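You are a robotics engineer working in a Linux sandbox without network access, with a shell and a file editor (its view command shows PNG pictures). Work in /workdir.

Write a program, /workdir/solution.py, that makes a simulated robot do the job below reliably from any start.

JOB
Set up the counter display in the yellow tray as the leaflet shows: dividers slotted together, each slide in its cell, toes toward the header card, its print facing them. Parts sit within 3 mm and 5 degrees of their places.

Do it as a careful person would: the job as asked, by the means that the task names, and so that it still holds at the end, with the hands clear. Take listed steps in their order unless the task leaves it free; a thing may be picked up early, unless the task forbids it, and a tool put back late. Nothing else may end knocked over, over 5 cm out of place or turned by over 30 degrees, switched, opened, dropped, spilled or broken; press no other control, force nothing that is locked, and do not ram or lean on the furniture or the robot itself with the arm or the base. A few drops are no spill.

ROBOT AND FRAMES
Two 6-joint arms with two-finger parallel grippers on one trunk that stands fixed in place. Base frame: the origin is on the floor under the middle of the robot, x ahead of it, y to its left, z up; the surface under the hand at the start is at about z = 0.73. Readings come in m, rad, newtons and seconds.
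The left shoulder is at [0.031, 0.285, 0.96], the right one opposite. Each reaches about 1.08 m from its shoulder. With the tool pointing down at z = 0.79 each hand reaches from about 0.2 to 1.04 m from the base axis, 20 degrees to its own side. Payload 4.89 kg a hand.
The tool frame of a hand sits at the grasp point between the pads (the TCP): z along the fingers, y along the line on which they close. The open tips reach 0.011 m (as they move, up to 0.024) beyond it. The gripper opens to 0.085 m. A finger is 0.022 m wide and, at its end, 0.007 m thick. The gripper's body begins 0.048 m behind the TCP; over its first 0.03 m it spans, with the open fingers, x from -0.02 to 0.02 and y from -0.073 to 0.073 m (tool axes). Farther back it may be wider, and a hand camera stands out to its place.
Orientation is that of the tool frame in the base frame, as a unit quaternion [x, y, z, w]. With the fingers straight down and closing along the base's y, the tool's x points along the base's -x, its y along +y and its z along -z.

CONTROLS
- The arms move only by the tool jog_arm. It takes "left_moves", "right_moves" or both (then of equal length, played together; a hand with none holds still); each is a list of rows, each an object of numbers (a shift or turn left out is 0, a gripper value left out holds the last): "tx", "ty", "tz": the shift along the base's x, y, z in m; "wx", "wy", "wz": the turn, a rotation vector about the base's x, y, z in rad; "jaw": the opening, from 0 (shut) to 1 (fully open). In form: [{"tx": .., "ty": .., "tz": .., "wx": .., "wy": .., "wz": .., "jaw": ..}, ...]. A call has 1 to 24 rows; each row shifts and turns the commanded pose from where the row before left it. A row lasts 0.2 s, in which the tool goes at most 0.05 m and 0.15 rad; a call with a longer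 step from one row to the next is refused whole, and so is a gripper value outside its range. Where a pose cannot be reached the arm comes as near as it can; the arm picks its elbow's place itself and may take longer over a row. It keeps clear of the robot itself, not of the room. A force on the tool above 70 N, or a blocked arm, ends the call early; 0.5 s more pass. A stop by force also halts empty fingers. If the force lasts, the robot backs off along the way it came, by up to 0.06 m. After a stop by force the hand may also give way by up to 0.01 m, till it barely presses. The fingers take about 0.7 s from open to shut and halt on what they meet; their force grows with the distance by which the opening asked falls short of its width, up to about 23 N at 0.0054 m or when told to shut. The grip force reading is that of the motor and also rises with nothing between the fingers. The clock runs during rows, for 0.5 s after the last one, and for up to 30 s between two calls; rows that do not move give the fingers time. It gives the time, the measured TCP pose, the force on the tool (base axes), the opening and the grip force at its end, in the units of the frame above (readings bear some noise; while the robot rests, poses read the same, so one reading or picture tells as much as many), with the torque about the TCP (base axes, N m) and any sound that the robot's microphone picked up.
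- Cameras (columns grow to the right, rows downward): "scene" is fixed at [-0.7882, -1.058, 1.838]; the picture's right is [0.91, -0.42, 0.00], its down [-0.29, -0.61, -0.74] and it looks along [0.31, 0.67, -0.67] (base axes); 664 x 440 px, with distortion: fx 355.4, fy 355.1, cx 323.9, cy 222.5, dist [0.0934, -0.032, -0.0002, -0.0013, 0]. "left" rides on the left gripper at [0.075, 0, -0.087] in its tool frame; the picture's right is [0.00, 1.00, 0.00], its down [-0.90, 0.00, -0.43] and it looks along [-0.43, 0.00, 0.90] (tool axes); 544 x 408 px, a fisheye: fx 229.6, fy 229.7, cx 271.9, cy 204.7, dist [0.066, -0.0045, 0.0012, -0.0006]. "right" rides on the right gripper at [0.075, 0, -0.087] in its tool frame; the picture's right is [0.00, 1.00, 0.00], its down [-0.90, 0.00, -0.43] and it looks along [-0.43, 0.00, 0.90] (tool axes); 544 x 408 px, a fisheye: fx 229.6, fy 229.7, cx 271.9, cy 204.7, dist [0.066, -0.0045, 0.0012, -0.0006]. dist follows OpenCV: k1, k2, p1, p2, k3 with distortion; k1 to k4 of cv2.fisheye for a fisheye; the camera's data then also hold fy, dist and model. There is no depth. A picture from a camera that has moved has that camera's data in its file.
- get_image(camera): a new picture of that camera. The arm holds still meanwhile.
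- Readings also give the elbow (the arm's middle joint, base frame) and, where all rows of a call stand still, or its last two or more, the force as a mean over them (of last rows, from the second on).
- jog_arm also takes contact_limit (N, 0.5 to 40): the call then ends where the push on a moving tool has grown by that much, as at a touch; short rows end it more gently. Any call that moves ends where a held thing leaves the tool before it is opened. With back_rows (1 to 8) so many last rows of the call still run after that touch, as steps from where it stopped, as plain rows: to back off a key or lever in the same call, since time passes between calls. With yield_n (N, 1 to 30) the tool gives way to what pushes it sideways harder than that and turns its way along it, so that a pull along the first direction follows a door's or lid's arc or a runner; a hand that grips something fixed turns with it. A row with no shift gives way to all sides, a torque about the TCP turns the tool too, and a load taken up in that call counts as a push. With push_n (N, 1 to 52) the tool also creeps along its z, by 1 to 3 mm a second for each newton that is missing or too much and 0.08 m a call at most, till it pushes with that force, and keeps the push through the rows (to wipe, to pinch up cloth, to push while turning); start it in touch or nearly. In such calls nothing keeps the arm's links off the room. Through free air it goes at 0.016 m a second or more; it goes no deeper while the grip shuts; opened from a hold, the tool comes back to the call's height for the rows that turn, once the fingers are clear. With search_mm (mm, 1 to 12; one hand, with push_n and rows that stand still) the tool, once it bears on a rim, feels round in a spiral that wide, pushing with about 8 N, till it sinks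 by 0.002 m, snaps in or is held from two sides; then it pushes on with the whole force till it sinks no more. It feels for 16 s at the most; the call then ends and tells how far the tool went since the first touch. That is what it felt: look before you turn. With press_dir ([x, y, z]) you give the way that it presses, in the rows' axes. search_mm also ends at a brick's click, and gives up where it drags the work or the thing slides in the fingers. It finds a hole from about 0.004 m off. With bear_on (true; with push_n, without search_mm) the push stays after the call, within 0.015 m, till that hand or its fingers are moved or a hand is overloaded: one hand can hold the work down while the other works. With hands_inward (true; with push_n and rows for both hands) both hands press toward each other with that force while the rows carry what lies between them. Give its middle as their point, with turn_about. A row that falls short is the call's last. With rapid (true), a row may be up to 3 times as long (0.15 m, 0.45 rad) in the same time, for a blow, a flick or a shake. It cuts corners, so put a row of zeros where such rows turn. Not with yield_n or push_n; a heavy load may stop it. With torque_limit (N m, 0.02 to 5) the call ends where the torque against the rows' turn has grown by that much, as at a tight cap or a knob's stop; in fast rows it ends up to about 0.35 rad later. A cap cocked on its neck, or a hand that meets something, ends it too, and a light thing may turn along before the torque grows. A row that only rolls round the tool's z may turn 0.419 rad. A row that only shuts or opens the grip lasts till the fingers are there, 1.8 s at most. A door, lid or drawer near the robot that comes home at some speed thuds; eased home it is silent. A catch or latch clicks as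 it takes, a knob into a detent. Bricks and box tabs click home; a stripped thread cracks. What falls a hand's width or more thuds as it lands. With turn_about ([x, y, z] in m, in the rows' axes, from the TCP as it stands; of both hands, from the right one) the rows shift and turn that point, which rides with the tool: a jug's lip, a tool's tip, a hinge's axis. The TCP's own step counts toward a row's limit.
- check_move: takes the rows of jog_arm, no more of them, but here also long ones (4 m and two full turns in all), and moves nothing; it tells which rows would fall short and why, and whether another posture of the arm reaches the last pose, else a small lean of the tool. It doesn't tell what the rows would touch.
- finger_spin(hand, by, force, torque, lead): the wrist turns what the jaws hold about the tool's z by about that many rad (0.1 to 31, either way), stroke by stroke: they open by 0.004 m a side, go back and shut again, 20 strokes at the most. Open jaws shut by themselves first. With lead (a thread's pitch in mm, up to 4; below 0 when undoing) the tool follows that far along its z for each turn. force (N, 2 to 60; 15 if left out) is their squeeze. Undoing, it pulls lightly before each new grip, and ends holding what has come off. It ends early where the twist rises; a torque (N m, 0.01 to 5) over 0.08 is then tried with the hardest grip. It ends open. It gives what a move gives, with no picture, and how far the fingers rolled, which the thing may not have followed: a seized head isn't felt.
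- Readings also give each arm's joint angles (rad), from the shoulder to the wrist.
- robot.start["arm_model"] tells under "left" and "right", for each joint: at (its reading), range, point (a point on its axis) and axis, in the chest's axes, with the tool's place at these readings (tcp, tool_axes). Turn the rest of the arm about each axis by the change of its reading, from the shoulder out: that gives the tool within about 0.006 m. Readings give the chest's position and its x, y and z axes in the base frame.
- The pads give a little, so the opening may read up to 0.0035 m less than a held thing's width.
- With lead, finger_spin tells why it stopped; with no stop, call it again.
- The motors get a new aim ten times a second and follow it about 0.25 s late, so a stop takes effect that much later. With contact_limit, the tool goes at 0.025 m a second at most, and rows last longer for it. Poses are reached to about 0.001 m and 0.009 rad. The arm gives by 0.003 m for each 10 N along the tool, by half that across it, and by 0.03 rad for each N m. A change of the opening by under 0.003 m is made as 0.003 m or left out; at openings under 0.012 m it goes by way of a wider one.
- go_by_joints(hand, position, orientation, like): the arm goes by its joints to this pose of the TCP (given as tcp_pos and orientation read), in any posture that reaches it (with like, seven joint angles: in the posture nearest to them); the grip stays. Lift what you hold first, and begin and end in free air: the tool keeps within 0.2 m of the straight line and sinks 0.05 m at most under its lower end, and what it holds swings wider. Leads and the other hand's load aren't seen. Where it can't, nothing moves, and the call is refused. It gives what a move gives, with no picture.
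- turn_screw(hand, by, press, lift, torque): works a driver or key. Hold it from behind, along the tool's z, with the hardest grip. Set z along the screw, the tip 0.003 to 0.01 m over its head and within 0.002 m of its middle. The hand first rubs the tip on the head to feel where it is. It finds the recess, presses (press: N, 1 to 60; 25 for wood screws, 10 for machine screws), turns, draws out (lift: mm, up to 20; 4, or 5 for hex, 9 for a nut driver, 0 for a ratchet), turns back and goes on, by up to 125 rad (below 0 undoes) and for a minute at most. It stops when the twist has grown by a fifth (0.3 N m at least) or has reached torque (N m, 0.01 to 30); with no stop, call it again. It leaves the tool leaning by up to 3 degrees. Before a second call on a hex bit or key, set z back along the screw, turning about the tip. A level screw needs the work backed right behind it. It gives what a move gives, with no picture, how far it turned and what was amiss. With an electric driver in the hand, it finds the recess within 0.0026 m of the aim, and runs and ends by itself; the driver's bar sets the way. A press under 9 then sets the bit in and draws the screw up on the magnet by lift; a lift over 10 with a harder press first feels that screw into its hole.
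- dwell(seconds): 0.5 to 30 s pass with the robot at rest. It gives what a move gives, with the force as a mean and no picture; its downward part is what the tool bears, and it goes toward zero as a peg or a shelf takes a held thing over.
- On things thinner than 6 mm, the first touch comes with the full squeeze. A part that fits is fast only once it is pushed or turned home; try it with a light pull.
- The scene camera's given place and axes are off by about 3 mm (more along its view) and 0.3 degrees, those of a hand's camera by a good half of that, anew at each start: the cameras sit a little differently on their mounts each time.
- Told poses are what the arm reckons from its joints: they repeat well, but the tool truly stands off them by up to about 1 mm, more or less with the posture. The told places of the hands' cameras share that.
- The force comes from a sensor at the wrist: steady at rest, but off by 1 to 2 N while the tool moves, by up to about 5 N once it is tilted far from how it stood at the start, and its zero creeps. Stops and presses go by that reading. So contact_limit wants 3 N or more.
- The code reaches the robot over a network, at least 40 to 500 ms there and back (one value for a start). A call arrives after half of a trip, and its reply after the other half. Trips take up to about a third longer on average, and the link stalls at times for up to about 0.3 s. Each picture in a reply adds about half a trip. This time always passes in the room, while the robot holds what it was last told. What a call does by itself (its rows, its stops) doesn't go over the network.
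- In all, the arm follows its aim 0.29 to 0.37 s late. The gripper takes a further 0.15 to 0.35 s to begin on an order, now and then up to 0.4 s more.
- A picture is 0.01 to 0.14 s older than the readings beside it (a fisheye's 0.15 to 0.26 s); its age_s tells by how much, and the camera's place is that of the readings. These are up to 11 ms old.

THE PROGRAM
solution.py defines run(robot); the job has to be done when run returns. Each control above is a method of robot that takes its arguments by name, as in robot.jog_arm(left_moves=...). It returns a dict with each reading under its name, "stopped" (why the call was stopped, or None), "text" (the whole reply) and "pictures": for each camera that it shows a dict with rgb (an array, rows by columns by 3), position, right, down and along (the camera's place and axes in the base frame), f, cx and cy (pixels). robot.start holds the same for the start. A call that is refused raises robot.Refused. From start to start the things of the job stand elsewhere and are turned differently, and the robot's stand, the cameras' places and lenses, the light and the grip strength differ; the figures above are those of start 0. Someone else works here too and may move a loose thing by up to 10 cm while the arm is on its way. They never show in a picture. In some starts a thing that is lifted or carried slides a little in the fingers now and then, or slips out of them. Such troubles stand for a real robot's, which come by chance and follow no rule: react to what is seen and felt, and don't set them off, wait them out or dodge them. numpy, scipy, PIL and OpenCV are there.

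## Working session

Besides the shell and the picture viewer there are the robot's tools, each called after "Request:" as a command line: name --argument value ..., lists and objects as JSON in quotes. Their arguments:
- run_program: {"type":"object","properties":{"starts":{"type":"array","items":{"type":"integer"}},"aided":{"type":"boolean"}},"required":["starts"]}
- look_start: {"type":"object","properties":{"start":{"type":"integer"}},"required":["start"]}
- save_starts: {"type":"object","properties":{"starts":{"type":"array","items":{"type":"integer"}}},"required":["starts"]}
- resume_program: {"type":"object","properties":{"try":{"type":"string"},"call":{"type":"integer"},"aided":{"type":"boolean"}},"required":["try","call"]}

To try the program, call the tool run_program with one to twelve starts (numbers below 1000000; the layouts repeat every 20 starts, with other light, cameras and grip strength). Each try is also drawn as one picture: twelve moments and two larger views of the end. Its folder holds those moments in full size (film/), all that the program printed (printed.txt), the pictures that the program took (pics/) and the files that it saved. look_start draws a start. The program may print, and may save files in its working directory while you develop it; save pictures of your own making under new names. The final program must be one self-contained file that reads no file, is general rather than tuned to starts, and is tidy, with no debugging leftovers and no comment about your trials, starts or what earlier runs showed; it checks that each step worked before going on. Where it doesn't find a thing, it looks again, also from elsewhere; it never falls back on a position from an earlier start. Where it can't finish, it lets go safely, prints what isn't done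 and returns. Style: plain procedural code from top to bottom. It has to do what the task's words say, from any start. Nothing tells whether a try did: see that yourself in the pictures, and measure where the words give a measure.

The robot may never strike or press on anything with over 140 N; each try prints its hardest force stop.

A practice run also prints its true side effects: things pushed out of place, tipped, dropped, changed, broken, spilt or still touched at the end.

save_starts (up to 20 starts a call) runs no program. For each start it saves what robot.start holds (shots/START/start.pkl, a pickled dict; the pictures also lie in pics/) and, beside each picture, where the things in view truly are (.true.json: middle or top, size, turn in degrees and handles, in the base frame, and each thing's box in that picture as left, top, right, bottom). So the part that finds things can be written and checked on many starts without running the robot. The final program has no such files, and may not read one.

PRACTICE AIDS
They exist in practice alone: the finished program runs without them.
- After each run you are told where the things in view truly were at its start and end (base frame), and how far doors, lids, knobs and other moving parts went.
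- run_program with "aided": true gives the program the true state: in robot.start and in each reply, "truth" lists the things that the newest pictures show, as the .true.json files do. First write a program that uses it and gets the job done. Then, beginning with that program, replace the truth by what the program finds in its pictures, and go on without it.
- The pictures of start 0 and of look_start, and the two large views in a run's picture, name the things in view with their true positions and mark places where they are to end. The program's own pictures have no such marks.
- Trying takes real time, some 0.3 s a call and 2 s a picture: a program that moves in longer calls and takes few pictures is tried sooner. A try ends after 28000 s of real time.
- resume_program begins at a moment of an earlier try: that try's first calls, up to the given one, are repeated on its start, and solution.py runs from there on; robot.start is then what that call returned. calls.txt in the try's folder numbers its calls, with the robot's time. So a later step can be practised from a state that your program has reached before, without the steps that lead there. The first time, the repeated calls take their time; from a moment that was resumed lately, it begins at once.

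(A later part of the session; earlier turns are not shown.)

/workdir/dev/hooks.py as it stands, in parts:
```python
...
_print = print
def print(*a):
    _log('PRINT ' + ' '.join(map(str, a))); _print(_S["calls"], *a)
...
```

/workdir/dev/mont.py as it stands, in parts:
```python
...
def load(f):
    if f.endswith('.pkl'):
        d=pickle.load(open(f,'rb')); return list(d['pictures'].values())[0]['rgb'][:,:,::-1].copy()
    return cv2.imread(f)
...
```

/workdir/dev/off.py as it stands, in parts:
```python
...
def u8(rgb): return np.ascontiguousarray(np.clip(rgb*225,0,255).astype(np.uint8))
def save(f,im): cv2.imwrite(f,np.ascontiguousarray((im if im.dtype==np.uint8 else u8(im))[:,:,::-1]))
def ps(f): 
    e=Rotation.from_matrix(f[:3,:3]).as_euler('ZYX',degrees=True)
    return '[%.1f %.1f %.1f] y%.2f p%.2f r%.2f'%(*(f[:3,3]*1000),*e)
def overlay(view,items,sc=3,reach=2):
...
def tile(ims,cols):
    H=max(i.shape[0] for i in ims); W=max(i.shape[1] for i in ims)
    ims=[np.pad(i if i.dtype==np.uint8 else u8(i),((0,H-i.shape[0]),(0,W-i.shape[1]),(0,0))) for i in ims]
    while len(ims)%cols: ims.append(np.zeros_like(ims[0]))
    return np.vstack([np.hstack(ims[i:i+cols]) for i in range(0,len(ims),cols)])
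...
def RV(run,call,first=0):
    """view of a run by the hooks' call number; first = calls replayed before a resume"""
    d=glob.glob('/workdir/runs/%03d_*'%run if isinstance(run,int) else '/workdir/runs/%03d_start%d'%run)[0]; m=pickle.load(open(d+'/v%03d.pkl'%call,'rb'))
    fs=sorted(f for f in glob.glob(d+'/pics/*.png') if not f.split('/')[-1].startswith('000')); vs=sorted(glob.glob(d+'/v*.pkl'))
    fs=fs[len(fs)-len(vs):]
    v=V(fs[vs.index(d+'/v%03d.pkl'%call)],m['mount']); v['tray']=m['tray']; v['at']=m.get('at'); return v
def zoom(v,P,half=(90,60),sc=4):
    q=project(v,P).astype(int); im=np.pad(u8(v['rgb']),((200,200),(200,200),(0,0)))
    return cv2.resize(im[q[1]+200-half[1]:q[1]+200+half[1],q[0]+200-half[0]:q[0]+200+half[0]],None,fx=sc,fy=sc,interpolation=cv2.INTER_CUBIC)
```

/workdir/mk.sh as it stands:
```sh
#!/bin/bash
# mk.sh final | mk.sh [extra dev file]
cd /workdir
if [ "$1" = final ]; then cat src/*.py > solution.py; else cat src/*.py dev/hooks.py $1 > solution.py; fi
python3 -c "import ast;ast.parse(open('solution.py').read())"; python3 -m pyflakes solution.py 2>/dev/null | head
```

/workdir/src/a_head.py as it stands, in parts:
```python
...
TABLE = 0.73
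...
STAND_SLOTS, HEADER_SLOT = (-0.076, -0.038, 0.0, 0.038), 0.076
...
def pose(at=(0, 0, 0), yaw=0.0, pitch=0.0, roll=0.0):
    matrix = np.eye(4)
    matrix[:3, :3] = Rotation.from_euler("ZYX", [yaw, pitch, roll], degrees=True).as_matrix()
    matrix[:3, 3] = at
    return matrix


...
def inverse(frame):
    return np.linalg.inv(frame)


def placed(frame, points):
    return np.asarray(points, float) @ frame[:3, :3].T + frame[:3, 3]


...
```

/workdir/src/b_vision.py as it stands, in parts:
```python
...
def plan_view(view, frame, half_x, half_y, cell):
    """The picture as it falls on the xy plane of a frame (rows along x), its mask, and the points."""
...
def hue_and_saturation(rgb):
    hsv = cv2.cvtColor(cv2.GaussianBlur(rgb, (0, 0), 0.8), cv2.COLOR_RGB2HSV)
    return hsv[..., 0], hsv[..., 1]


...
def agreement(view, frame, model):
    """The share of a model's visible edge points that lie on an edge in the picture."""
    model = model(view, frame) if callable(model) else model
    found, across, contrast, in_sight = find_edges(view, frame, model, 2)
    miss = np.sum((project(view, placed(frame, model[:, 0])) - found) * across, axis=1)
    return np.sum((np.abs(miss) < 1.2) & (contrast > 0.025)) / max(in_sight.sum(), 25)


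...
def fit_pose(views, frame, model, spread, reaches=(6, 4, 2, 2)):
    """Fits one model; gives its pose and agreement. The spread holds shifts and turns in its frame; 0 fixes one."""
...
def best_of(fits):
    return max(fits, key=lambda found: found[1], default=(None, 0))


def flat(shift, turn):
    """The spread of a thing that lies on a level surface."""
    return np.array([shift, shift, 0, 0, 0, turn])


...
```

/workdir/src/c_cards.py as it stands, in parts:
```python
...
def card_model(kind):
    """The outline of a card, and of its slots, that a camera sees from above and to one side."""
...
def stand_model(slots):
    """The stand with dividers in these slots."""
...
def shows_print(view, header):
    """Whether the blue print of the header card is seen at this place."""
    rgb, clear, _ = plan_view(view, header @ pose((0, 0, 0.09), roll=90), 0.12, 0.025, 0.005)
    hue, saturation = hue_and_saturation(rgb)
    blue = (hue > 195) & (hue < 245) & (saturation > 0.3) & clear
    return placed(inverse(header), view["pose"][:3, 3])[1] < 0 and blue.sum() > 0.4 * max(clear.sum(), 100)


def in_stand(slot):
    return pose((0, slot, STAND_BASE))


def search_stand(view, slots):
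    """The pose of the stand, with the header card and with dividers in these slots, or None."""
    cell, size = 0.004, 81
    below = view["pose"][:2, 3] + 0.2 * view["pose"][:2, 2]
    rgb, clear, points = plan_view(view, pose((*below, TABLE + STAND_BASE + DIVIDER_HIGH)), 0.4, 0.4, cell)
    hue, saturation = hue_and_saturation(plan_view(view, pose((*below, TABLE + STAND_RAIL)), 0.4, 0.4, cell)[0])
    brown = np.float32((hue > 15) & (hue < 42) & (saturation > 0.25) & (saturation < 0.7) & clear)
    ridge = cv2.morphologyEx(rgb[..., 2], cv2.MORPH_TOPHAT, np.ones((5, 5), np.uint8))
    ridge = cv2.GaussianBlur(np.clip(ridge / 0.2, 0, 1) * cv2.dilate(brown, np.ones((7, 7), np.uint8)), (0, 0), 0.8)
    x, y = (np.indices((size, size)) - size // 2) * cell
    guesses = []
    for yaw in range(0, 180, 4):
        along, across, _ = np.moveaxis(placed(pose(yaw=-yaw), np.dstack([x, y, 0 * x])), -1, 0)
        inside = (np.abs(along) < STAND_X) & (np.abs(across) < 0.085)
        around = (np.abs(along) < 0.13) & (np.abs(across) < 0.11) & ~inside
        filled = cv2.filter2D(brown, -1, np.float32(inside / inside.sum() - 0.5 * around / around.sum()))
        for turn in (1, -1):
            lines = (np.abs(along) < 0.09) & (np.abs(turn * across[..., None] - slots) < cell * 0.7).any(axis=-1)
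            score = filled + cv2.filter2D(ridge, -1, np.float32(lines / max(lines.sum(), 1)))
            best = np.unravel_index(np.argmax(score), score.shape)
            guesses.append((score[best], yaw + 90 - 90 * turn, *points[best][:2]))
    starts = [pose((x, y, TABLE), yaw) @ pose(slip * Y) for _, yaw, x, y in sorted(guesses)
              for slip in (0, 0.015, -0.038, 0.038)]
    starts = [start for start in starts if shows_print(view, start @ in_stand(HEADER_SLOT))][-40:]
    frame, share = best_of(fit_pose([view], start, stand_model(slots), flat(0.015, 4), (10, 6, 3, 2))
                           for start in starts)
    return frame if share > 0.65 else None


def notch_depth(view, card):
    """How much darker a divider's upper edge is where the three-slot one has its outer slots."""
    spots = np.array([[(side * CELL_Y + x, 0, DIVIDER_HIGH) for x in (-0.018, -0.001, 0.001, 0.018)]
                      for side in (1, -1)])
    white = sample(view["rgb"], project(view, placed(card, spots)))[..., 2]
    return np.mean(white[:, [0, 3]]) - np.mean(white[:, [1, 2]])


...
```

```bash
cd /workdir && sed -n 136,149p runs/013_start104/log.txt | cut -c1-260; echo; sed -n 157,166p runs/013_start104/log.txt | cut -c1-260; echo;  sed -n 174,186p runs/013_start104/log.txt | cut -c1-260; echo; sed -n 116,126p runs/013_start106/log.txt | cut -c1-260; echo; sed -n 586,598p runs/013_start104/log.txt | cut -c1-260
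```

```text
102  232 take_card<set_divider: l [516.4 442.8 840.0] h23.7 F[-0.9, -0.5, -0.1] w3.0 g36.2 
103  238 insert_card<set_divider: l [444.9 236.7 834.4] h-3.1 F[-1.2, -0.8, 0.2] w3.0 g35.9 
104  238 insert_card<set_divider: LOOK left one-slo[0.582, 0.229, 0.81] y-3 t0
104  238 see_tray<insert_card: tray [581.7 162.9 730.0] y-3.3 p0.0 r0.0 sh0.97
105  243 travel<watch_from: r [603.5 63.3 927.9] h96.6 F[-0.9, 0.0, -1.9] w85.1 g0.0 
106  243 see_card<insert_card: LOOK right 
106  243 see_card<insert_card: tray [579.0 161.1 730.0] y-3.2 p0.0 r0.0 sh0.52
106  243 see_card<insert_card: fit [581.2 227.1 793.8] y-3.0 p0.3 r-0.1 sh0.96 intray [-1.5 66.0 63.8] y0.2 p0.3 r-0.1
107  244 insert_card<set_divider: l [444.3 238.9 825.9] h-3.2 F[-1.1, -0.8, 1.0] w3.0 g35.5 
108  246 lower_long<insert_card: l [445.9 237.7 817.5] h-3.2 F[-0.7, 0.2, 0.9] w3.0 g36.4 
109  248 lower_long<insert_card: l [446.4 237.6 807.8] h-3.7 F[-0.9, 0.3, 0.0] w3.0 g36.5 STOP stopped in row 5 (left hand): the force on the tool changed by as much as was asked; the commanded pose now li
109  248 MOVE FAILED left [446.4 237.6 807.8] h-3.7 wanted [445.8 238.1 794.7] h-3.3 slack 0.608 time: 247.6 left_tcp_pos: [0.4464, 0.2376, 0.8078] left_orientation: [0.032, 0.97, -0.004, 0.242] left_contact_force: [-0.9, 0.3, 0.0] left_torque: [-0.05, -0.15, 
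109  248 PRINT Trying again: the left hand did not get to its place (stopped in row 5 (left hand): the force on the tool changed by as much as was asked; the commanded pose now lies on the row's line, as far along as the tool got).
110  253 travel<park: r [449.8 -449.5 999.9] h0.1 F[0.0, -0.3, 0.3] w85.1 g0.0 

116  270 see_tray<insert_card: tray [581.7 163.2 730.0] y-3.5 p0.0 r0.0 sh0.97
117  275 travel<watch_from: r [603.6 63.7 927.5] h96.6 F[-0.2, 0.0, -1.8] w85.1 g0.2 
118  275 see_card<insert_card: LOOK right 
118  275 see_card<insert_card: tray [579.3 161.5 730.0] y-3.4 p0.0 r0.0 sh0.53
118  275 see_card<insert_card: fit [579.4 226.7 792.5] y-3.2 p0.1 r0.0 sh0.93 intray [-3.8 65.1 62.5] y0.2 p0.1 r0.0
119  277 insert_card<set_divider: l [444.0 238.9 826.2] h-3.8 F[-0.9, -0.5, 1.0] w3.0 g35.8 
120  279 lower_long<insert_card: l [445.3 239.3 816.9] h-3.3 F[-0.9, 0.0, 0.2] w3.0 g35.9 
121  280 lower_long<insert_card: l [445.5 239.0 808.1] h-3.3 F[-1.6, -0.5, -0.1] w3.0 g36.0 STOP stopped in row 5 (left hand): the force on the tool changed by as much as was asked; the commanded pose now li
121  280 MOVE FAILED left [445.5 239.0 808.1] h-3.3 wanted [445.1 239.1 794.6] h-3.5 slack 0.610 time: 280.2 left_tcp_pos: [0.4455, 0.239, 0.8081] left_orientation: [0.028, 0.969, -0.006, 0.244] left_contact_force: [-1.6, -0.5, -0.1] left_torque: [0.05, -0.21,
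121  280 PRINT Trying again: the left hand did not get to its place (stopped in row 5 (left hand): the force on the tool changed by as much as was asked; the commanded pose now lies on the row's line, as far along as the tool got).

128  303 insert_card<set_divider: LOOK left one-slo[0.579, 0.23, 0.799] y-4 t4
128  303 see_tray<insert_card: tray [581.8 163.8 730.0] y-3.6 p0.0 r0.0 sh0.96
129  308 travel<watch_from: r [603.5 65.0 927.4] h95.8 F[-1.3, -0.3, -1.6] w85.1 g0.1 
130  308 see_card<insert_card: LOOK right 
130  308 see_card<insert_card: tray [579.0 162.3 730.0] y-3.5 p0.0 r0.0 sh0.57
130  308 see_card<insert_card: fit [576.2 226.8 783.0] y-3.8 p4.0 r0.0 sh0.98 intray [-6.8 64.2 53.0] y-0.3 p4.0 r0.0
131  310 insert_card<set_divider: l [442.6 240.3 825.8] h-3.4 F[-1.5, -0.7, 0.4] w3.0 g35.6 
132  312 lower_long<insert_card: l [444.5 240.1 818.1] h-3.8 F[-2.3, -0.2, 1.1] w3.0 g35.5 
133  314 lower_long<insert_card: l [444.4 240.7 793.9] h-3.4 F[-1.4, -0.5, 0.8] w3.0 g36.1 
134  316 lower_long<insert_card: l [442.1 240.8 794.2] h-3.5 F[-1.3, -0.8, 0.8] w3.0 g35.8 
135  319 feel<lower_long: l [441.9 240.7 784.5] h-3.5 F[-1.2, -0.5, 1.9] w3.0 g36.0 
136  320 set_jaws<let_go: l [441.8 240.6 783.5] h-3.4 F[-1.8, -0.5, 1.8] w14.1 g0.1 
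137  322 let_go<insert_card: l [441.8 240.8 834.3] h-3.5 F[-1.7, -0.8, 0.0] w14.1 g0.1 

 88  223 insert_card<set_divider: LOOK left one-slo[0.746, 0.04, 0.809] y4 t0
 88  223 see_tray<insert_card: tray [746.4 40.6 730.0] y4.3 p0.0 r0.0 sh0.95
 89  228 travel<watch_from: r [785.4 -122.0 926.8] h103.9 F[-0.5, -1.7, -2.0] w85.3 g0.1 
 90  228 see_card<insert_card: LOOK right 
 90  228 see_card<insert_card: tray [746.5 39.8 730.0] y4.4 p0.0 r0.0 sh0.72
 90  228 see_card<insert_card: fit [746.5 38.9 793.3] y4.3 p0.3 r-0.0 sh0.93 intray [0.0 -0.9 63.3] y-0.1 p0.3 r-0.0
 91  230 insert_card<set_divider: l [721.9 38.0 823.8] h4.5 F[0.5, -0.5, 0.6] w2.9 g23.5 
 92  232 lower_long<insert_card: l [723.2 39.6 815.5] h4.5 F[-0.2, 0.2, 0.5] w2.9 g22.9 
 93  234 lower_long<insert_card: l [723.2 39.5 805.5] h4.4 F[0.4, 0.7, -0.2] w2.9 g23.7 STOP stopped in row 5 (left hand): the force on the tool changed by as much as was asked; the commanded pose now li
 93  234 MOVE FAILED left [723.2 39.5 805.5] h4.4 wanted [723.2 38.9 793.0] h4.3 slack 0.160 time: 233.8 left_tcp_pos: [0.7232, 0.0395, 0.8055] left_orientation: [-0.038, 0.999, -0.001, 0.005] left_contact_force: [0.4, 0.7, -0.2] left_torque: [-0.1, 0.04, 0.0]
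 93  234 PRINT Trying again: the left hand did not get to its place (stopped in row 5 (left hand): the force on the tool changed by as much as was asked; the commanded pose now lies on the row's line, as far along as the tool got).

418  974 take_card<set_header: l [627.9 534.9 929.8] h23.7 F[0.5, -1.2, 0.0] w3.0 g35.7 
420  983 insert_card<set_header: l [719.4 154.2 929.9] h-93.7 F[0.6, -1.1, -0.1] w3.0 g35.6 
421  983 insert_card<set_header: LOOK left header [0.719, 0.155, 0.865] y-94 t0
421  983 see_tray<insert_card: tray [580.7 165.8 730.0] y-3.7 p0.0 r0.0 sh0.89
422  988 travel<watch_from: r [561.1 167.6 928.3] h-3.7 F[-0.1, 0.1, 0.3] w85.1 g0.1 
423  988 see_card<insert_card: LOOK right 
423  988 see_card<insert_card: tray [576.8 163.4 730.0] y-3.6 p0.0 r0.0 sh0.79
423  988 see_card<insert_card: fit [716.7 153.8 797.4] y-93.6 p0.3 r-0.0 sh0.94 intray [140.3 -0.9 67.4] y-90.0 p0.3 r-0.0
424  990 insert_card<set_header: l [720.6 155.1 924.6] h-93.7 F[1.0, -1.1, 0.7] w3.0 g35.2 
425  992 lower_header<insert_card: l [721.9 156.1 908.6] h-93.7 F[0.6, -0.6, 0.8] w3.0 g35.5 
426  994 lower_header<insert_card: l [730.0 155.7 907.9] h-93.6 F[-1.2, -0.7, 0.9] w3.0 g34.9 
427  996 feel<lower_header: l [729.9 155.5 897.7] h-93.6 F[-0.1, -1.4, 1.4] w3.0 g35.5 STOP stopped in row 7 (left hand): the force on the tool changed by as much as was asked; the commanded pose now li
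427  996 PRINT Trying again: the header card did not enter its slot.
```

```bash
cd /workdir && cat > /tmp/a.py <<'E'
exec(open('/workdir/dev/off.py').read())
v=RV((13,106),88); v2=RV((13,106),90); v3=RV((13,106),3)
ims=[cv2.resize(u8(x['rgb']),None,fx=1.5,fy=1.5,interpolation=cv2.INTER_CUBIC) for x in (v3,v2)]
t=v3['tray']
z=[zoom(v3,placed(t,p),(68,50),4) for p in ((-0.148,0,0.04),(0.148,0,0.04),(0,-0.135,0.04))]
save('/tmp/a.png',tile([np.hstack(ims),np.hstack(z)],1))
E
python3 /tmp/a.py
```

```text
Traceback (most recent call last):
  File "/tmp/a.py", line 5, in <module>
    z=[zoom(v3,placed(t,p),(68,50),4) for p in ((-0.148,0,0.04),(0.148,0,0.04),(0,-0.135,0.04))]
               ~~~~~~^^^^^
  File "<string>", line 93, in placed
TypeError: 'NoneType' object is not subscriptable
```

View /tmp/a.png

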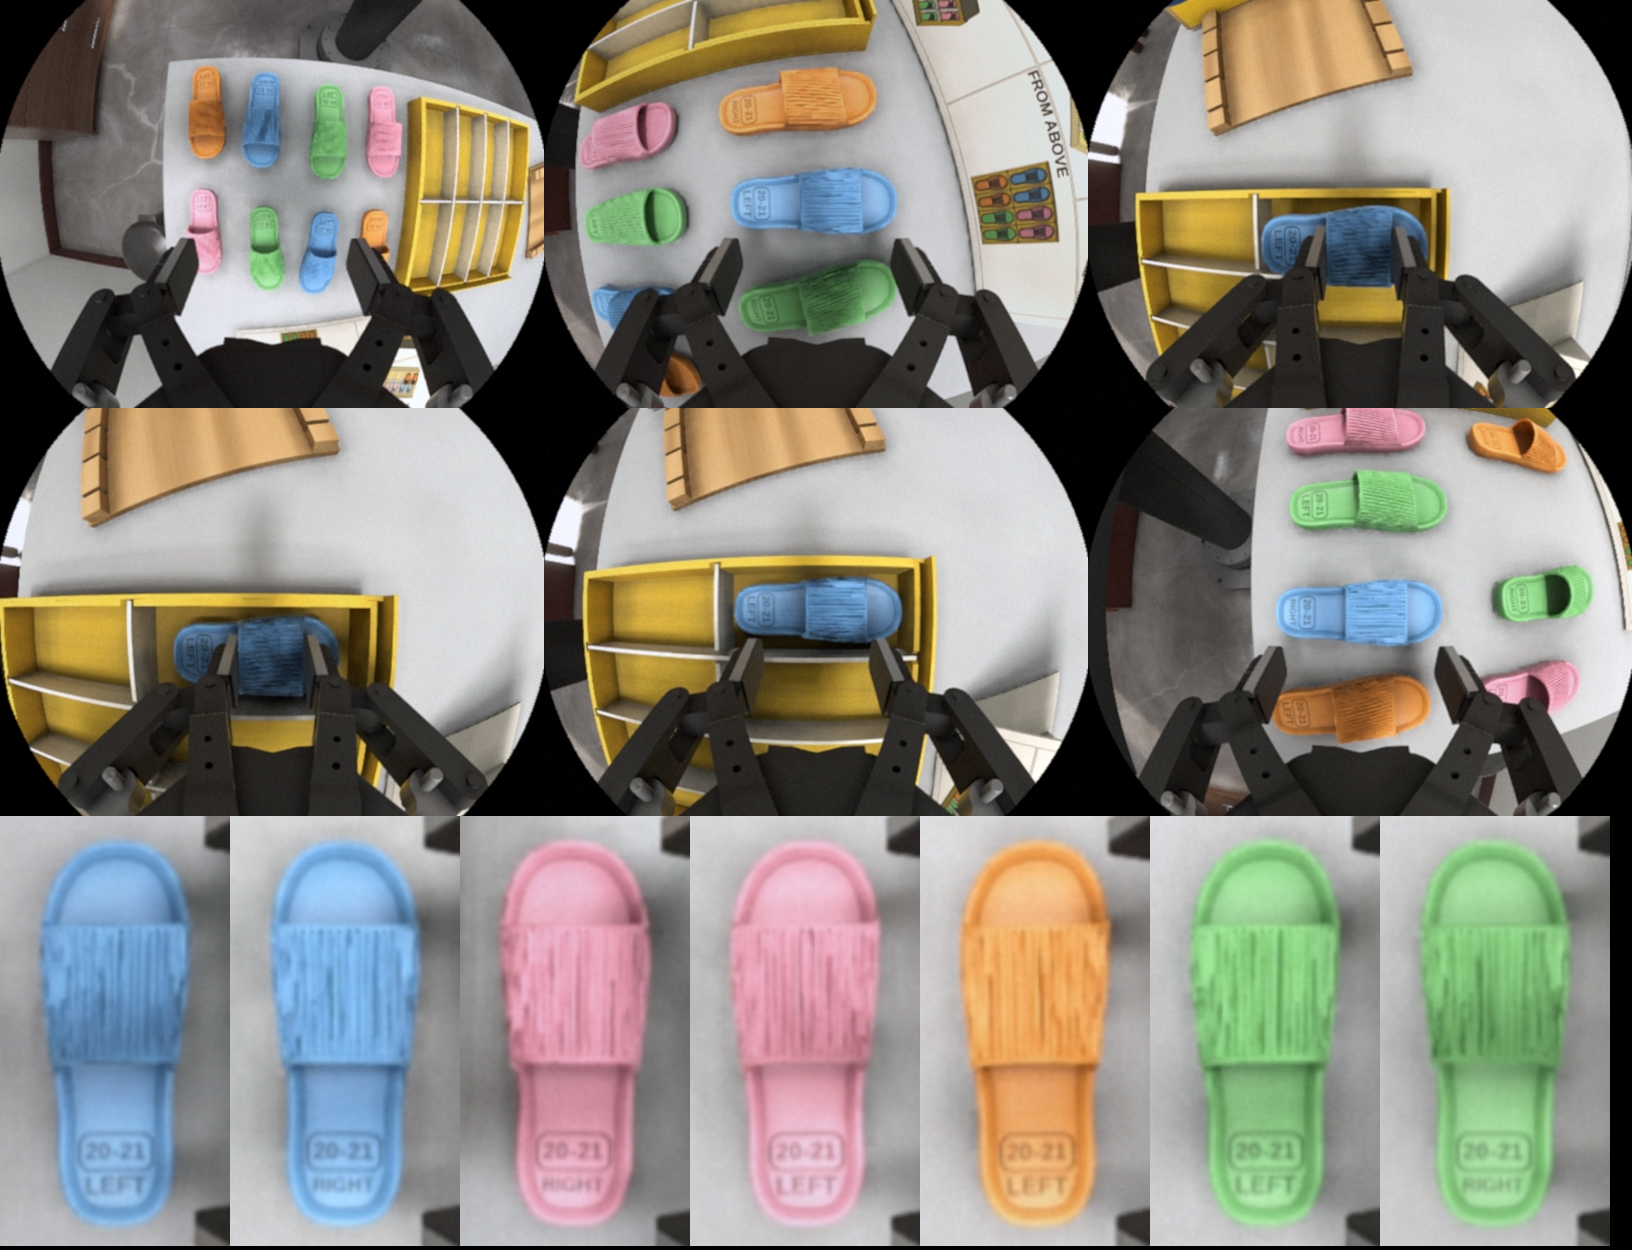

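```bash
cd /workdir && cat > /tmp/a.py <<'E'
exec(open('/workdir/dev/off.py').read())
v2=RV((13,106),90); v3=RV((13,106),9)
ims=[cv2.resize(u8(x['rgb']),None,fx=1.2,fy=1.2,interpolation=cv2.INTER_CUBIC) for x in (v3,v2)]
t=v3['tray']
z=[zoom(v3,placed(t,p),(43,36),5) for p in ((-0.148,0,0.03),(0.148,0,0.03),(0,-0.135,0.03))]
save('/tmp/a.png',tile([np.hstack(ims),np.hstack(z)],1))
E
python3 /tmp/a.py
```

```text
(no output)
```

View /tmp/a.png

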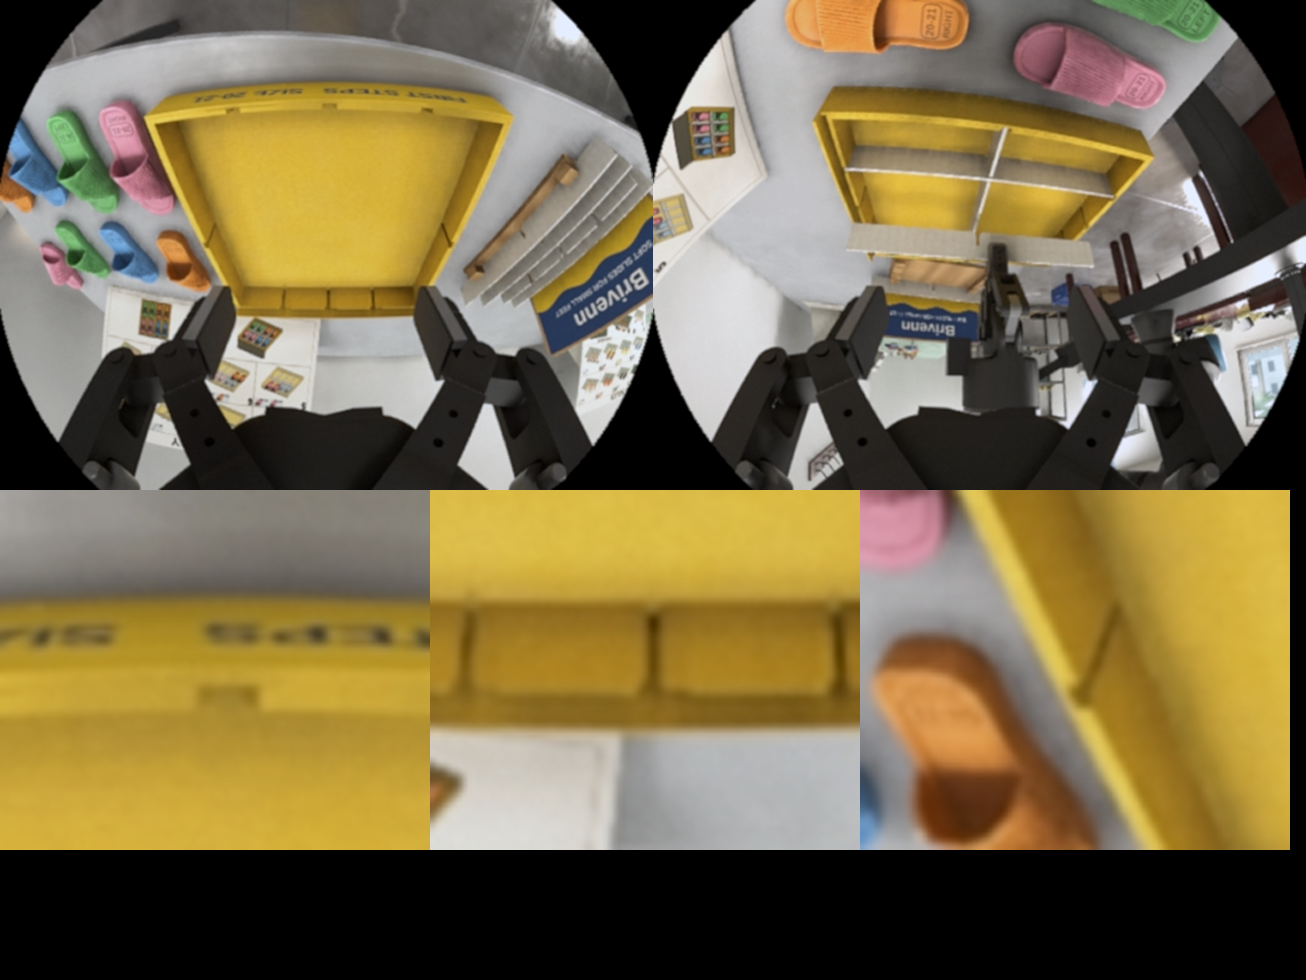

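```bash
cd /workdir && sed -n 88,96p runs/013_start106/calls.txt | cut -c1-200; cat > /tmp/x2.py <<'E'

def _resume(robot):
    z = {"tz": 0.0}
    def st(tag, r): _print(tag, np.round(np.array(r['left_tcp_pos']) * 1000, 1), r['left_contact_force'], r['left_torque'], 'STOP' if r['stopped'] else '')
    r = robot.jog_arm(left_moves=[z, z]); st('start', r)
    p0 = np.array(r['left_tcp_pos'])
    for limit in (4,):
      for dy in (0, -0.6, -1.2, -1.8, -2.4, -3.2, 0.6, 1.2, 2.4, 0):
        d = p0 + (0, dy / 1000, 0) - np.array(r['left_tcp_pos'])
        r = robot.jog_arm(left_moves=[{"tz": float(d[2])}, {"tx": float(d[0]), "ty": float(d[1])}, z, z]); st('  above', r)
        r = robot.jog_arm(left_moves=[{"tz": -0.003}] * 6 + [z, z], contact_limit=limit); st('dy %.1f' % dy, r)
        if r['stopped']:
            _print('     ', r['text'].split('\n')[-1][:300])
            r = robot.jog_arm(left_moves=[{"tz": -0.001}] * 2 + [z, z]); st('    +2mm', r)
E
./mk.sh /tmp/x2.py
```

```text
88 222.8 s get_image
89 228.2 s jog_arm
90 228.5 s get_image
91 230.2 s jog_arm
92 231.9 s jog_arm
93 233.8 s jog_arm
94 238.9 s jog_arm
95 243.9 s jog_arm
96 248.6 s jog_arm
```

Request:
resume_program --try "013_start106" --call 92 --aided true

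```text
start 106: the program ran to its end; ended at 283 s after 27 calls; force stops 0; side effects: show rib1 is still touched; picture: runs/015_start106/film.png
truly, at the start (base frame, m): display tray middle [0.773, 0.041, 0.756], turned -85.0 degrees; three-slot divider middle [0.762, 0.364, 0.755], turned -7.0 degrees; one-slot divider middle [0.767, 0.402, 0.755], turned -7.0 degrees; one-slot divider middle [0.757, 0.326, 0.755], turned -7.0 degrees; one-slot divider middle [0.752, 0.289, 0.755], turned -7.0 degrees; header card middle [0.771, 0.436, 0.805], turned -7.0 degrees; blue slide middle [0.857, -0.247, 0.752], turned -84.0 degrees; blue slide middle [0.684, -0.322, 0.752], turned -84.0 degrees; pink slide middle [0.915, -0.448, 0.752], turned 83.0 degrees; pink slide middle [0.696, -0.157, 0.752], turned -87.0 degrees; orange slide middle [0.696, -0.408, 0.752], turned -85.0 degrees; orange slide middle [0.87, -0.158, 0.752], turned -87.0 degrees; green slide middle [0.696, -0.234, 0.752], turned -88.0 degrees; green slide middle [0.858, -0.347, 0.752], turned -90.0 degrees; card stand middle [0.762, 0.364, 0.741], turned -97.0 degrees
truly, at the end (base frame, m): display tray middle [0.747, 0.043, 0.756], turned -85.0 degrees; three-slot divider middle [0.745, 0.042, 0.751], turned -85.0 degrees; one-slot divider middle [0.767, 0.403, 0.755], turned -8.0 degrees; one-slot divider middle [0.745, 0.042, 0.782], turned 5.0 degrees; one-slot divider middle [0.751, -0.025, 0.751], turned 5.0 degrees; header card middle [0.772, 0.436, 0.805], turned -8.0 degrees; blue slide middle [0.857, -0.247, 0.752], turned -84.0 degrees; blue slide middle [0.684, -0.322, 0.752], turned -84.0 degrees; pink slide middle [0.915, -0.448, 0.752], turned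 83.0 degrees; pink slide middle [0.696, -0.157, 0.752], turned -87.0 degrees; orange slide middle [0.696, -0.408, 0.752], turned -85.0 degrees; orange slide middle [0.87, -0.158, 0.752], turned -87.0 degrees; green slide middle [0.696, -0.234, 0.752], turned -88.0 degrees; green slide middle [0.858, -0.347, 0.752], turned -90.0 degrees; leaflet middle [1.095, -0.171, 0.863], turned -98.0 degrees; card stand middle [0.762, 0.365, 0.741], turned -98.0 degrees
 +2mm [723.4  39.5 803.6] [0.3, 0.4, -1.2] [-0.09, 0.04, 0.01] 
  above [723.3  39.4 816. ] [-0.1, 1.1, -0.3] [-0.17, -0.01, -0.01] 
dy -0.6 [723.2  39.5 797.5] [-0.3, -0.4, 0.2] [0.06, -0.04, 0.0] 
  above [722.8  37.4 815.7] [0.7, 0.8, -0.4] [-0.1, 0.11, -0.01] 
dy -1.2 [722.7  37.6 797.7] [-0.4, 0.3, 0.7] [-0.04, -0.07, 0.01] 
  above [723.7  37.6 815.5] [-0.6, 1.0, 0.4] [-0.15, -0.09, -0.01] 
dy -1.8 [723.5  37.7 797.4] [0.2, 0.5, 0.2] [-0.08, 0.02, 0.0] 
  above [723.8  37.6 815.7] [-0.8, 0.6, -0.1] [-0.08, -0.12, -0.02] 
dy -2.4 [723.4  37.6 798.3] [0.2, 0.0, -0.6] [0.0, 0.01, -0.01] 
  above [723.6  35.6 815.1] [0.0, 0.7, -0.8] [-0.11, 0.01, -0.01] 
dy -3.2 [722.9  36.1 805.7] [0.0, 0.8, -0.4] [-0.12, -0.01, -0.01] STOP
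      stopped in row 6 (left hand): the force on the tool changed by as much as was asked; the commanded pose now lies on the row's line, as far along as the tool got
    +2mm [723.1  36.1 803.9] [-0.5, 1.0, -0.2] [-0.13, -0.09, 0.0] 
  above [723.4  40.2 816.1] [-0.2, 0.4, -0.4] [-0.05, -0.03, 0.0] 
dy 0.6 [723.   39.7 807.7] [0.1, 1.4, -0.4] [-0.24, 0.03, 0.03] STOP
      stopped in row 5 (left hand): the force on the tool changed by as much as was asked; the commanded pose now lies on the row's line, as far along as the tool got
    +2mm [723.2  39.5 806.9] [0.7, -0.6, 2.0] [-0.19, 0.14, 0.02] 
  above [723.2  40.8 814.4] [-0.4, 0.1, -0.6] [-0.03, -0.06, -0.01] 
dy 1.2 [723.5  40.7 807.1] [0.5, 0.7, -0.1] [-0.11, 0.07, -0.02] STOP
      stopped in row 5 (left hand): the force on the tool changed by as much as was asked; the commanded pose now lies on the row's line, as far along as the tool got
    +2mm [723.4  40.8 805.3] [0.9, 0.5, 0.2] [-0.09, 0.15, 0.01] 
  above [723.4  41.9 815.5] [0.2, 0.5, -0.9] [-0.08, 0.04, -0.02] 
dy 2.4 [722.4  41.7 805.3] [0.1, -0.3, -0.2] [0.06, 0.03, -0.02] STOP
      stopped in row 6 (left hand): the force on the tool changed by as much as was asked; the commanded pose now lies on the row's line, as far along as the tool got
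    +2mm [723.2  42.2 803.6] [-0.2, 0.0, -0.3] [0.01, -0.02, -0.01] 
  above [723.   39.5 815. ] [-0.3, 0.6, -1.3] [-0.1, -0.05, 0.0] 
dy 0.0 [722.6  39.8 805.9] [0.0, 0.5, -0.3] [-0.09, 0.0, 0.0] STOP
      stopped in row 6 (left hand): the force on the tool changed by as much as was asked; the commanded pose now lies on the row's line, as far along as the tool got
    +2mm [722.8  39.6 804.3] [-0.6, 0.1, 0.5] [0.0, -0.09, 0.01] 
27 END real 94 s, sim 283 s, calls 27, looks 0
```

```bash
cd /workdir && sed -n 446,462p runs/013_start101/log.txt | cut -c1-200; cat > /tmp/a.py <<'E'
exec(open('/workdir/dev/off.py').read())
ims=[]
for c in (308,310):
    v=RV((13,101),c); s=search_stand(v,[])
    print(c, None if s is None else ps(s))
    w=pickle.load(open(sorted(glob.glob('/workdir/runs/013_start101/w*.pkl'))[8],'rb'))
    st=w['stand']; f,sh=fit_pose([v],st,stand_model([]),flat(0.004,1.5)); print(ps(f),sh, agreement(v,f@in_stand(HEADER_SLOT),card_model('header')), shows_print(v,f@in_stand(HEADER_SLOT)))
    ims.append(overlay(v,[(f,stand_model([]))]+([(s,stand_model([]))] if s is not None else []),sc=1.5) if False else cv2.resize(overlay(v,[(f,stand_model([]))]+([(s,stand_model([]))] if s is not None else []),sc=2),None,fx=.7,fy=.7))
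save('/tmp/a.png',tile(ims,2))
E
python3 /tmp/a.py
```

```text
306  712 travel<park: r [450.1 -450.0 1000.0] h-0.1 F[0.1, -0.4, -0.1] w85.3 g0.1 
307  716 travel<find_stand: l [705.7 321.5 966.1] h89.1 F[-0.9, -1.3, 0.6] w85.0 g0.1 
308  716 find_stand<set_header: LOOK left 
308  716 find_stand<set_header: found None
309  721 travel<find_stand: l [644.4 354.4 966.4] h-0.7 F[-0.5, -1.0, 0.5] w85.0 g0.0 
310  721 find_stand<set_header: LOOK left 
310  721 find_stand<set_header: found [755.2 302.8 730.0] y174.9 p0.0 r0.0
311  725 travel<take_card: l [748.2 227.6 920.2] h-5.3 F[-0.7, -0.5, 0.1] w35.3 g0.0 
312  725 take_card<set_header: LOOK left 
312  725 see_stand<take_card: fit [755.3 302.9 730.0] y174.7 p0.0 r0.0 sh0.46
312  725 PRINT Trying again: the card stand is not where it was.
313  730 travel<park: l [450.0 449.1 999.4] h-0.0 F[-0.2, -1.3, 0.6] w35.3 g0.0 
314  735 travel<find_tray: l [674.9 50.1 1042.8] h-0.0 F[-0.5, -0.4, 0.5] w85.3 g0.1 
315  735 find_tray<start_afresh: LOOK left 
315  735 find_tray<start_afresh: found [670.4 52.8 730.0] y-0.9 p0.0 r0.0
316  739 travel<park: l [450.8 449.6 999.8] h-0.0 F[-0.4, -0.9, 0.4] w85.3 g0.0 
317  744 travel<find_stand: l [703.9 319.6 966.2] h89.3 F[-0.8, -0.6, 0.4] w85.3 g0.1 
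308 None
[756.4 317.8 730.0] y-5.23 p0.00 r0.00 1.0 0.4695121951219512 True
310 [755.2 302.8 730.0] y174.89 p0.00 r0.00
[756.5 318.0 730.0] y-4.88 p0.00 r0.00 1.0 0.4794520547945205 False
```

View /tmp/a.png

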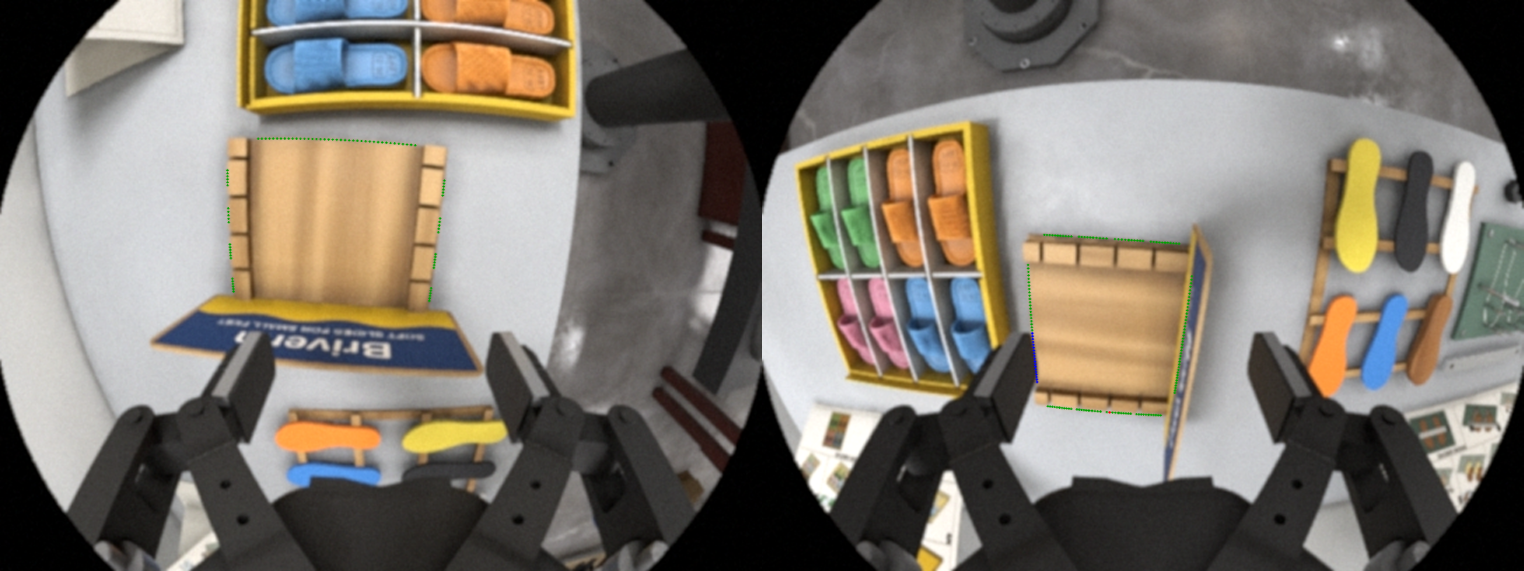

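```bash
cd /workdir && cat > /tmp/a.py <<'E'
exec(open('/workdir/dev/off.py').read())
import inspect,time
src=open('/workdir/src/c_cards.py').read()
a=src.index('def search_stand'); b=src.index('def notch_depth')
s=src[a:b].replace("    starts = [pose((x, y, TABLE), yaw)","    print([(round(float(g[0]),2),g[1],round(g[2],3),round(g[3],3)) for g in sorted(guesses)[::-1][:24:2]]); save('/tmp/b%d.png'%C,np.uint8(np.dstack([brown]*3)*255))\n    starts = [pose((x, y, TABLE), yaw)").replace("    frame, share = best_of(","    print([ps(s) for s in starts[::-1][:14]])\n    frame, share = best_of(").replace("    return frame if share","    print(ps(frame),share)\n    return frame if share")
exec(s)
for C in (308,310):
    v=RV((13,101),C); t=time.time(); search_stand(v,[]); print(time.time()-t)
save('/tmp/a.png',cv2.resize(np.hstack([cv2.imread('/tmp/b308.png'),cv2.imread('/tmp/b310.png')]),None,fx=2,fy=2))
E
python3 /tmp/a.py | cut -c1-1200
```

```text
[(0.93, 356, np.float64(0.752), np.float64(0.308)), (0.91, 352, np.float64(0.752), np.float64(0.308)), (0.88, 180, np.float64(0.752), np.float64(0.308)), (0.86, 348, np.float64(0.752), np.float64(0.308)), (0.83, 184, np.float64(0.752), np.float64(0.308)), (0.82, 344, np.float64(0.752), np.float64(0.308)), (0.79, 188, np.float64(0.752), np.float64(0.308)), (0.78, 340, np.float64(0.752), np.float64(0.304)), (0.76, 336, np.float64(0.756), np.float64(0.308)), (0.76, 192, np.float64(0.752), np.float64(0.304)), (0.74, 332, np.float64(0.756), np.float64(0.308)), (0.73, 196, np.float64(0.752), np.float64(0.304))]
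[]Traceback (most recent call last):
  File "/tmp/a.py", line 8, in <module>
    v=RV((13,101),C); t=time.time(); search_stand(v,[]); print(time.time()-t)
                                     ~~~~~~~~~~~~^^^^^^
  File "<string>", line 29, in search_stand
  File "<string>", line 17, in ps
TypeError: 'NoneType' object is not subscriptable
```

View /tmp/a.png

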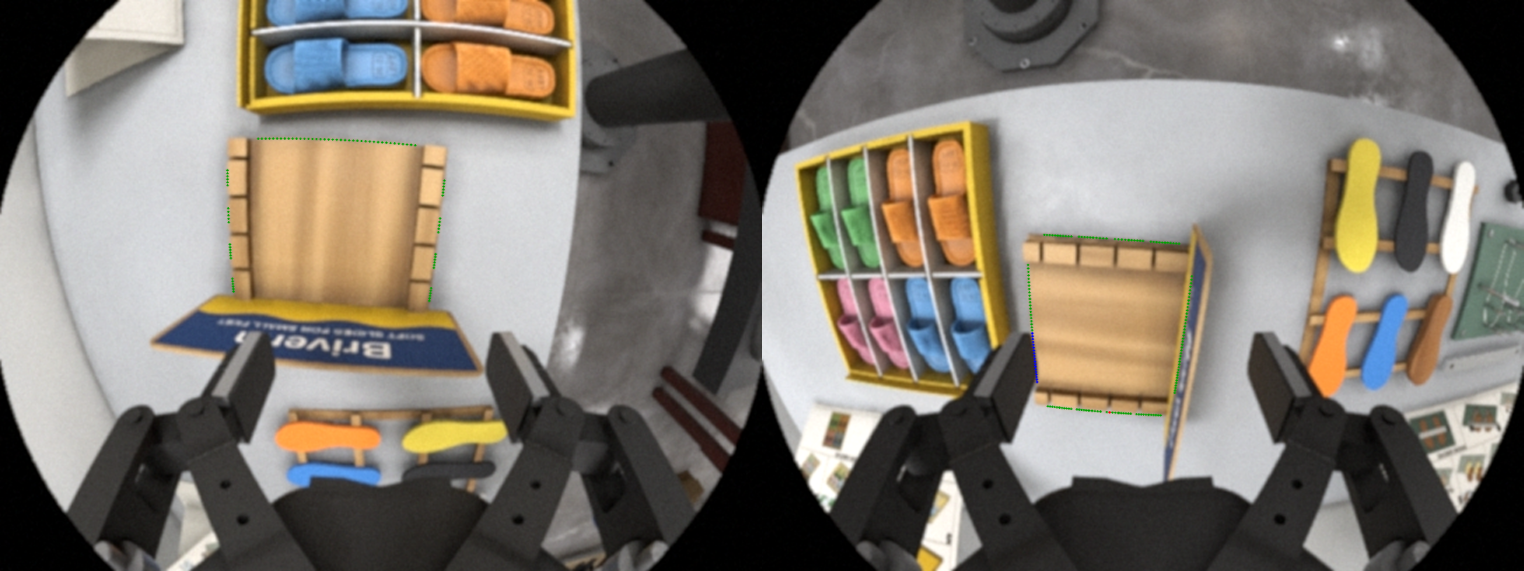

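```bash
cd /workdir && cat > /tmp/a.py <<'E'
exec(open('/workdir/dev/off.py').read())
v=RV((13,101),308)
ims=[]
for st in (pose((0.7564,0.3178,TABLE),-5.2),pose((0.752,0.308,TABLE),-4),pose((0.752,0.323,TABLE),-4)):
    header=st@in_stand(HEADER_SLOT)
    rgb, clear, _ = plan_view(v, header @ pose((0, 0, 0.09), roll=90), 0.12, 0.025, 0.005)
    hue, saturation = hue_and_saturation(rgb)
    blue = (hue > 195) & (hue < 245) & (saturation > 0.3) & clear
    print(blue.sum(),clear.sum(),clear.size, np.percentile(saturation,[10,50,90]))
    ims.append(cv2.resize(np.hstack([u8(rgb),np.dstack([np.uint8(clear)*255]*3),np.dstack([np.uint8(blue)*255]*3)]),None,fx=8,fy=8,interpolation=0))
ims.append(np.dstack([v['clear']*255]*3))
save('/tmp/a.png',np.hstack([np.pad(i,((0,408-i.shape[0]),(0,5),(0,0))) for i in ims]))
E
python3 /tmp/a.py | cut -c1-1200
```

```text
208 495 539 [0.043  0.2458 0.5178]
195 516 539 [0.0431 0.241  0.519 ]
183 481 539 [0.0358 0.2469 0.5058]
```

View /tmp/a.png

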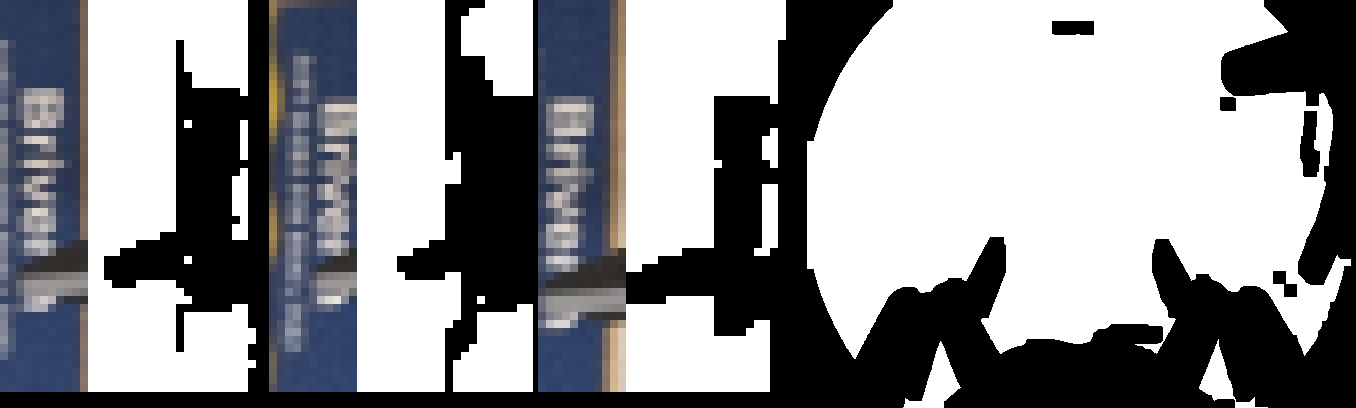

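```bash
cd /workdir && python3 - <<'E'
import re
p='src/c_cards.py'; s=open(p).read()
s=s.replace('''    """Whether the blue print of the header card is seen at this place."""
    rgb, clear, _ = plan_view(view, header @ pose((0, 0, 0.09), roll=90), 0.12, 0.025, 0.005)
    hue, saturation = hue_and_saturation(rgb)
    blue = (hue > 195) & (hue < 245) & (saturation > 0.3) & clear
    return placed(inverse(header), view["pose"][:3, 3])[1] < 0 and blue.sum() > 0.4 * max(clear.sum(), 100)
''','''    """Whether the dark blue print of the header card is seen at this place."""
    rgb, clear, _ = plan_view(view, header @ pose((0, 0, 0.09), roll=90), 0.12, 0.025, 0.002)
    hue, saturation = hue_and_saturation(rgb)
    blue = (hue > 205) & (hue < 245) & (saturation > 0.3) & (rgb[..., 1] < 0.5) & clear
    return placed(inverse(header), view["pose"][:3, 3])[1] < 0 and blue.sum() > 0.3 * max(clear.sum(), 600)
''')
open(p,'w').write(s)
E
cat > /tmp/a.py <<'E'
exec(open('/workdir/dev/off.py').read())
import re
for d in sorted(glob.glob('/workdir/runs/01[23]_start*')):
    run=(int(d.split('/')[-1][:3]),int(d.split('start')[-1])); L=open(d+'/log.txt').read()
    out=[]
    for m in re.finditer(r'^ *(\d+) +\d+ find_stand<(\w+): found (.*)$',L,re.M):
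        c=int(m.group(1)); v=RV(run,c)
        g=re.search(r'see_stand<take_card: fit \[(\S+) (\S+) (\S+)\] y(\S+) .* sh(0.9|1.0)',L[m.end():])
        if not g: continue
        st=pose((float(g[1])/1000,float(g[2])/1000,TABLE),float(g[4])); r=[]
        for f in (st,st@pose((0,-0.01,0)),st@pose(yaw=180)):
            rgb, clear, _ = plan_view(v, f@in_stand(HEADER_SLOT) @ pose((0, 0, 0.09), roll=90), 0.12, 0.025, 0.002)
            hue, saturation = hue_and_saturation(rgb)
            b=(hue > 205) & (hue < 245) & (saturation > 0.3) & clear
            blue = b & (rgb[..., 1] < 0.5)
            r.append('%.2f'%(blue.sum()/max(clear.sum(),600))+('(g%.2f h%d)'%(np.median(rgb[...,1][b]),np.median(hue[b])) if b.any() and f is st else ''))
        out.append('%d:%s'%(c,'/'.join(r)))
    print(run,' '.join(out))
for C in (308,310):
    s=search_stand(RV((13,101),C),[]); print(C,None if s is None else ps(s))
E
python3 /tmp/a.py | cut -c1-400
```

```text
(12, 13) 32:0.59(g0.25 h220)/0.51/0.00
(12, 17) 31:0.56(g0.24 h219)/0.51/0.00
(12, 2) 30:0.60(g0.28 h220)/0.59/0.00 401:0.61(g0.29 h221)/0.56/0.00 407:0.60(g0.29 h221)/0.56/0.00
(12, 9) 23:0.59(g0.25 h219)/0.57/0.00
(13, 101) 23:0.63(g0.27 h220)/0.55/0.00 48:0.58(g0.28 h221)/0.52/0.00 71:0.58(g0.27 h221)/0.53/0.00 94:0.54(g0.27 h221)/0.51/0.00
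(13, 103) 23:0.67(g0.28 h220)/0.58/0.00 48:0.66(g0.28 h221)/0.57/0.00 71:0.59(g0.28 h221)/0.58/0.00 94:0.58(g0.28 h221)/0.57/0.00 274:0.54(g0.28 h222)/0.58/0.00
(13, 104) 23:0.67(g0.23 h220)/0.60/0.00 48:0.66(g0.24 h220)/0.58/0.00 71:0.67(g0.24 h220)/0.61/0.00 94:0.62(g0.24 h220)/0.60/0.00
(13, 105) 30:0.68(g0.27 h220)/0.59/0.00 55:0.67(g0.28 h220)/0.57/0.00 78:0.67(g0.29 h220)/0.57/0.00 101:0.66(g0.29 h220)/0.57/0.00
(13, 106) 30:0.51(g0.22 h221)/0.50/0.00 55:0.49(g0.22 h221)/0.46/0.00 78:0.52(g0.22 h221)/0.48/0.00 114:0.52(g0.22 h221)/0.44/0.00 116:0.41(g0.27 h222)/0.35/0.00 118:0.52(g0.24 h222)/0.44/0.00
(13, 107) 23:0.58(g0.25 h219)/0.54/0.00 48:0.59(g0.25 h220)/0.53/0.00 71:0.59(g0.25 h220)/0.54/0.00 94:0.57(g0.25 h220)/0.51/0.00 275:0.59(g0.25 h221)/0.49/0.00
308 [756.4 317.8 730.0] y-5.21 p0.00 r0.00
310 None
```

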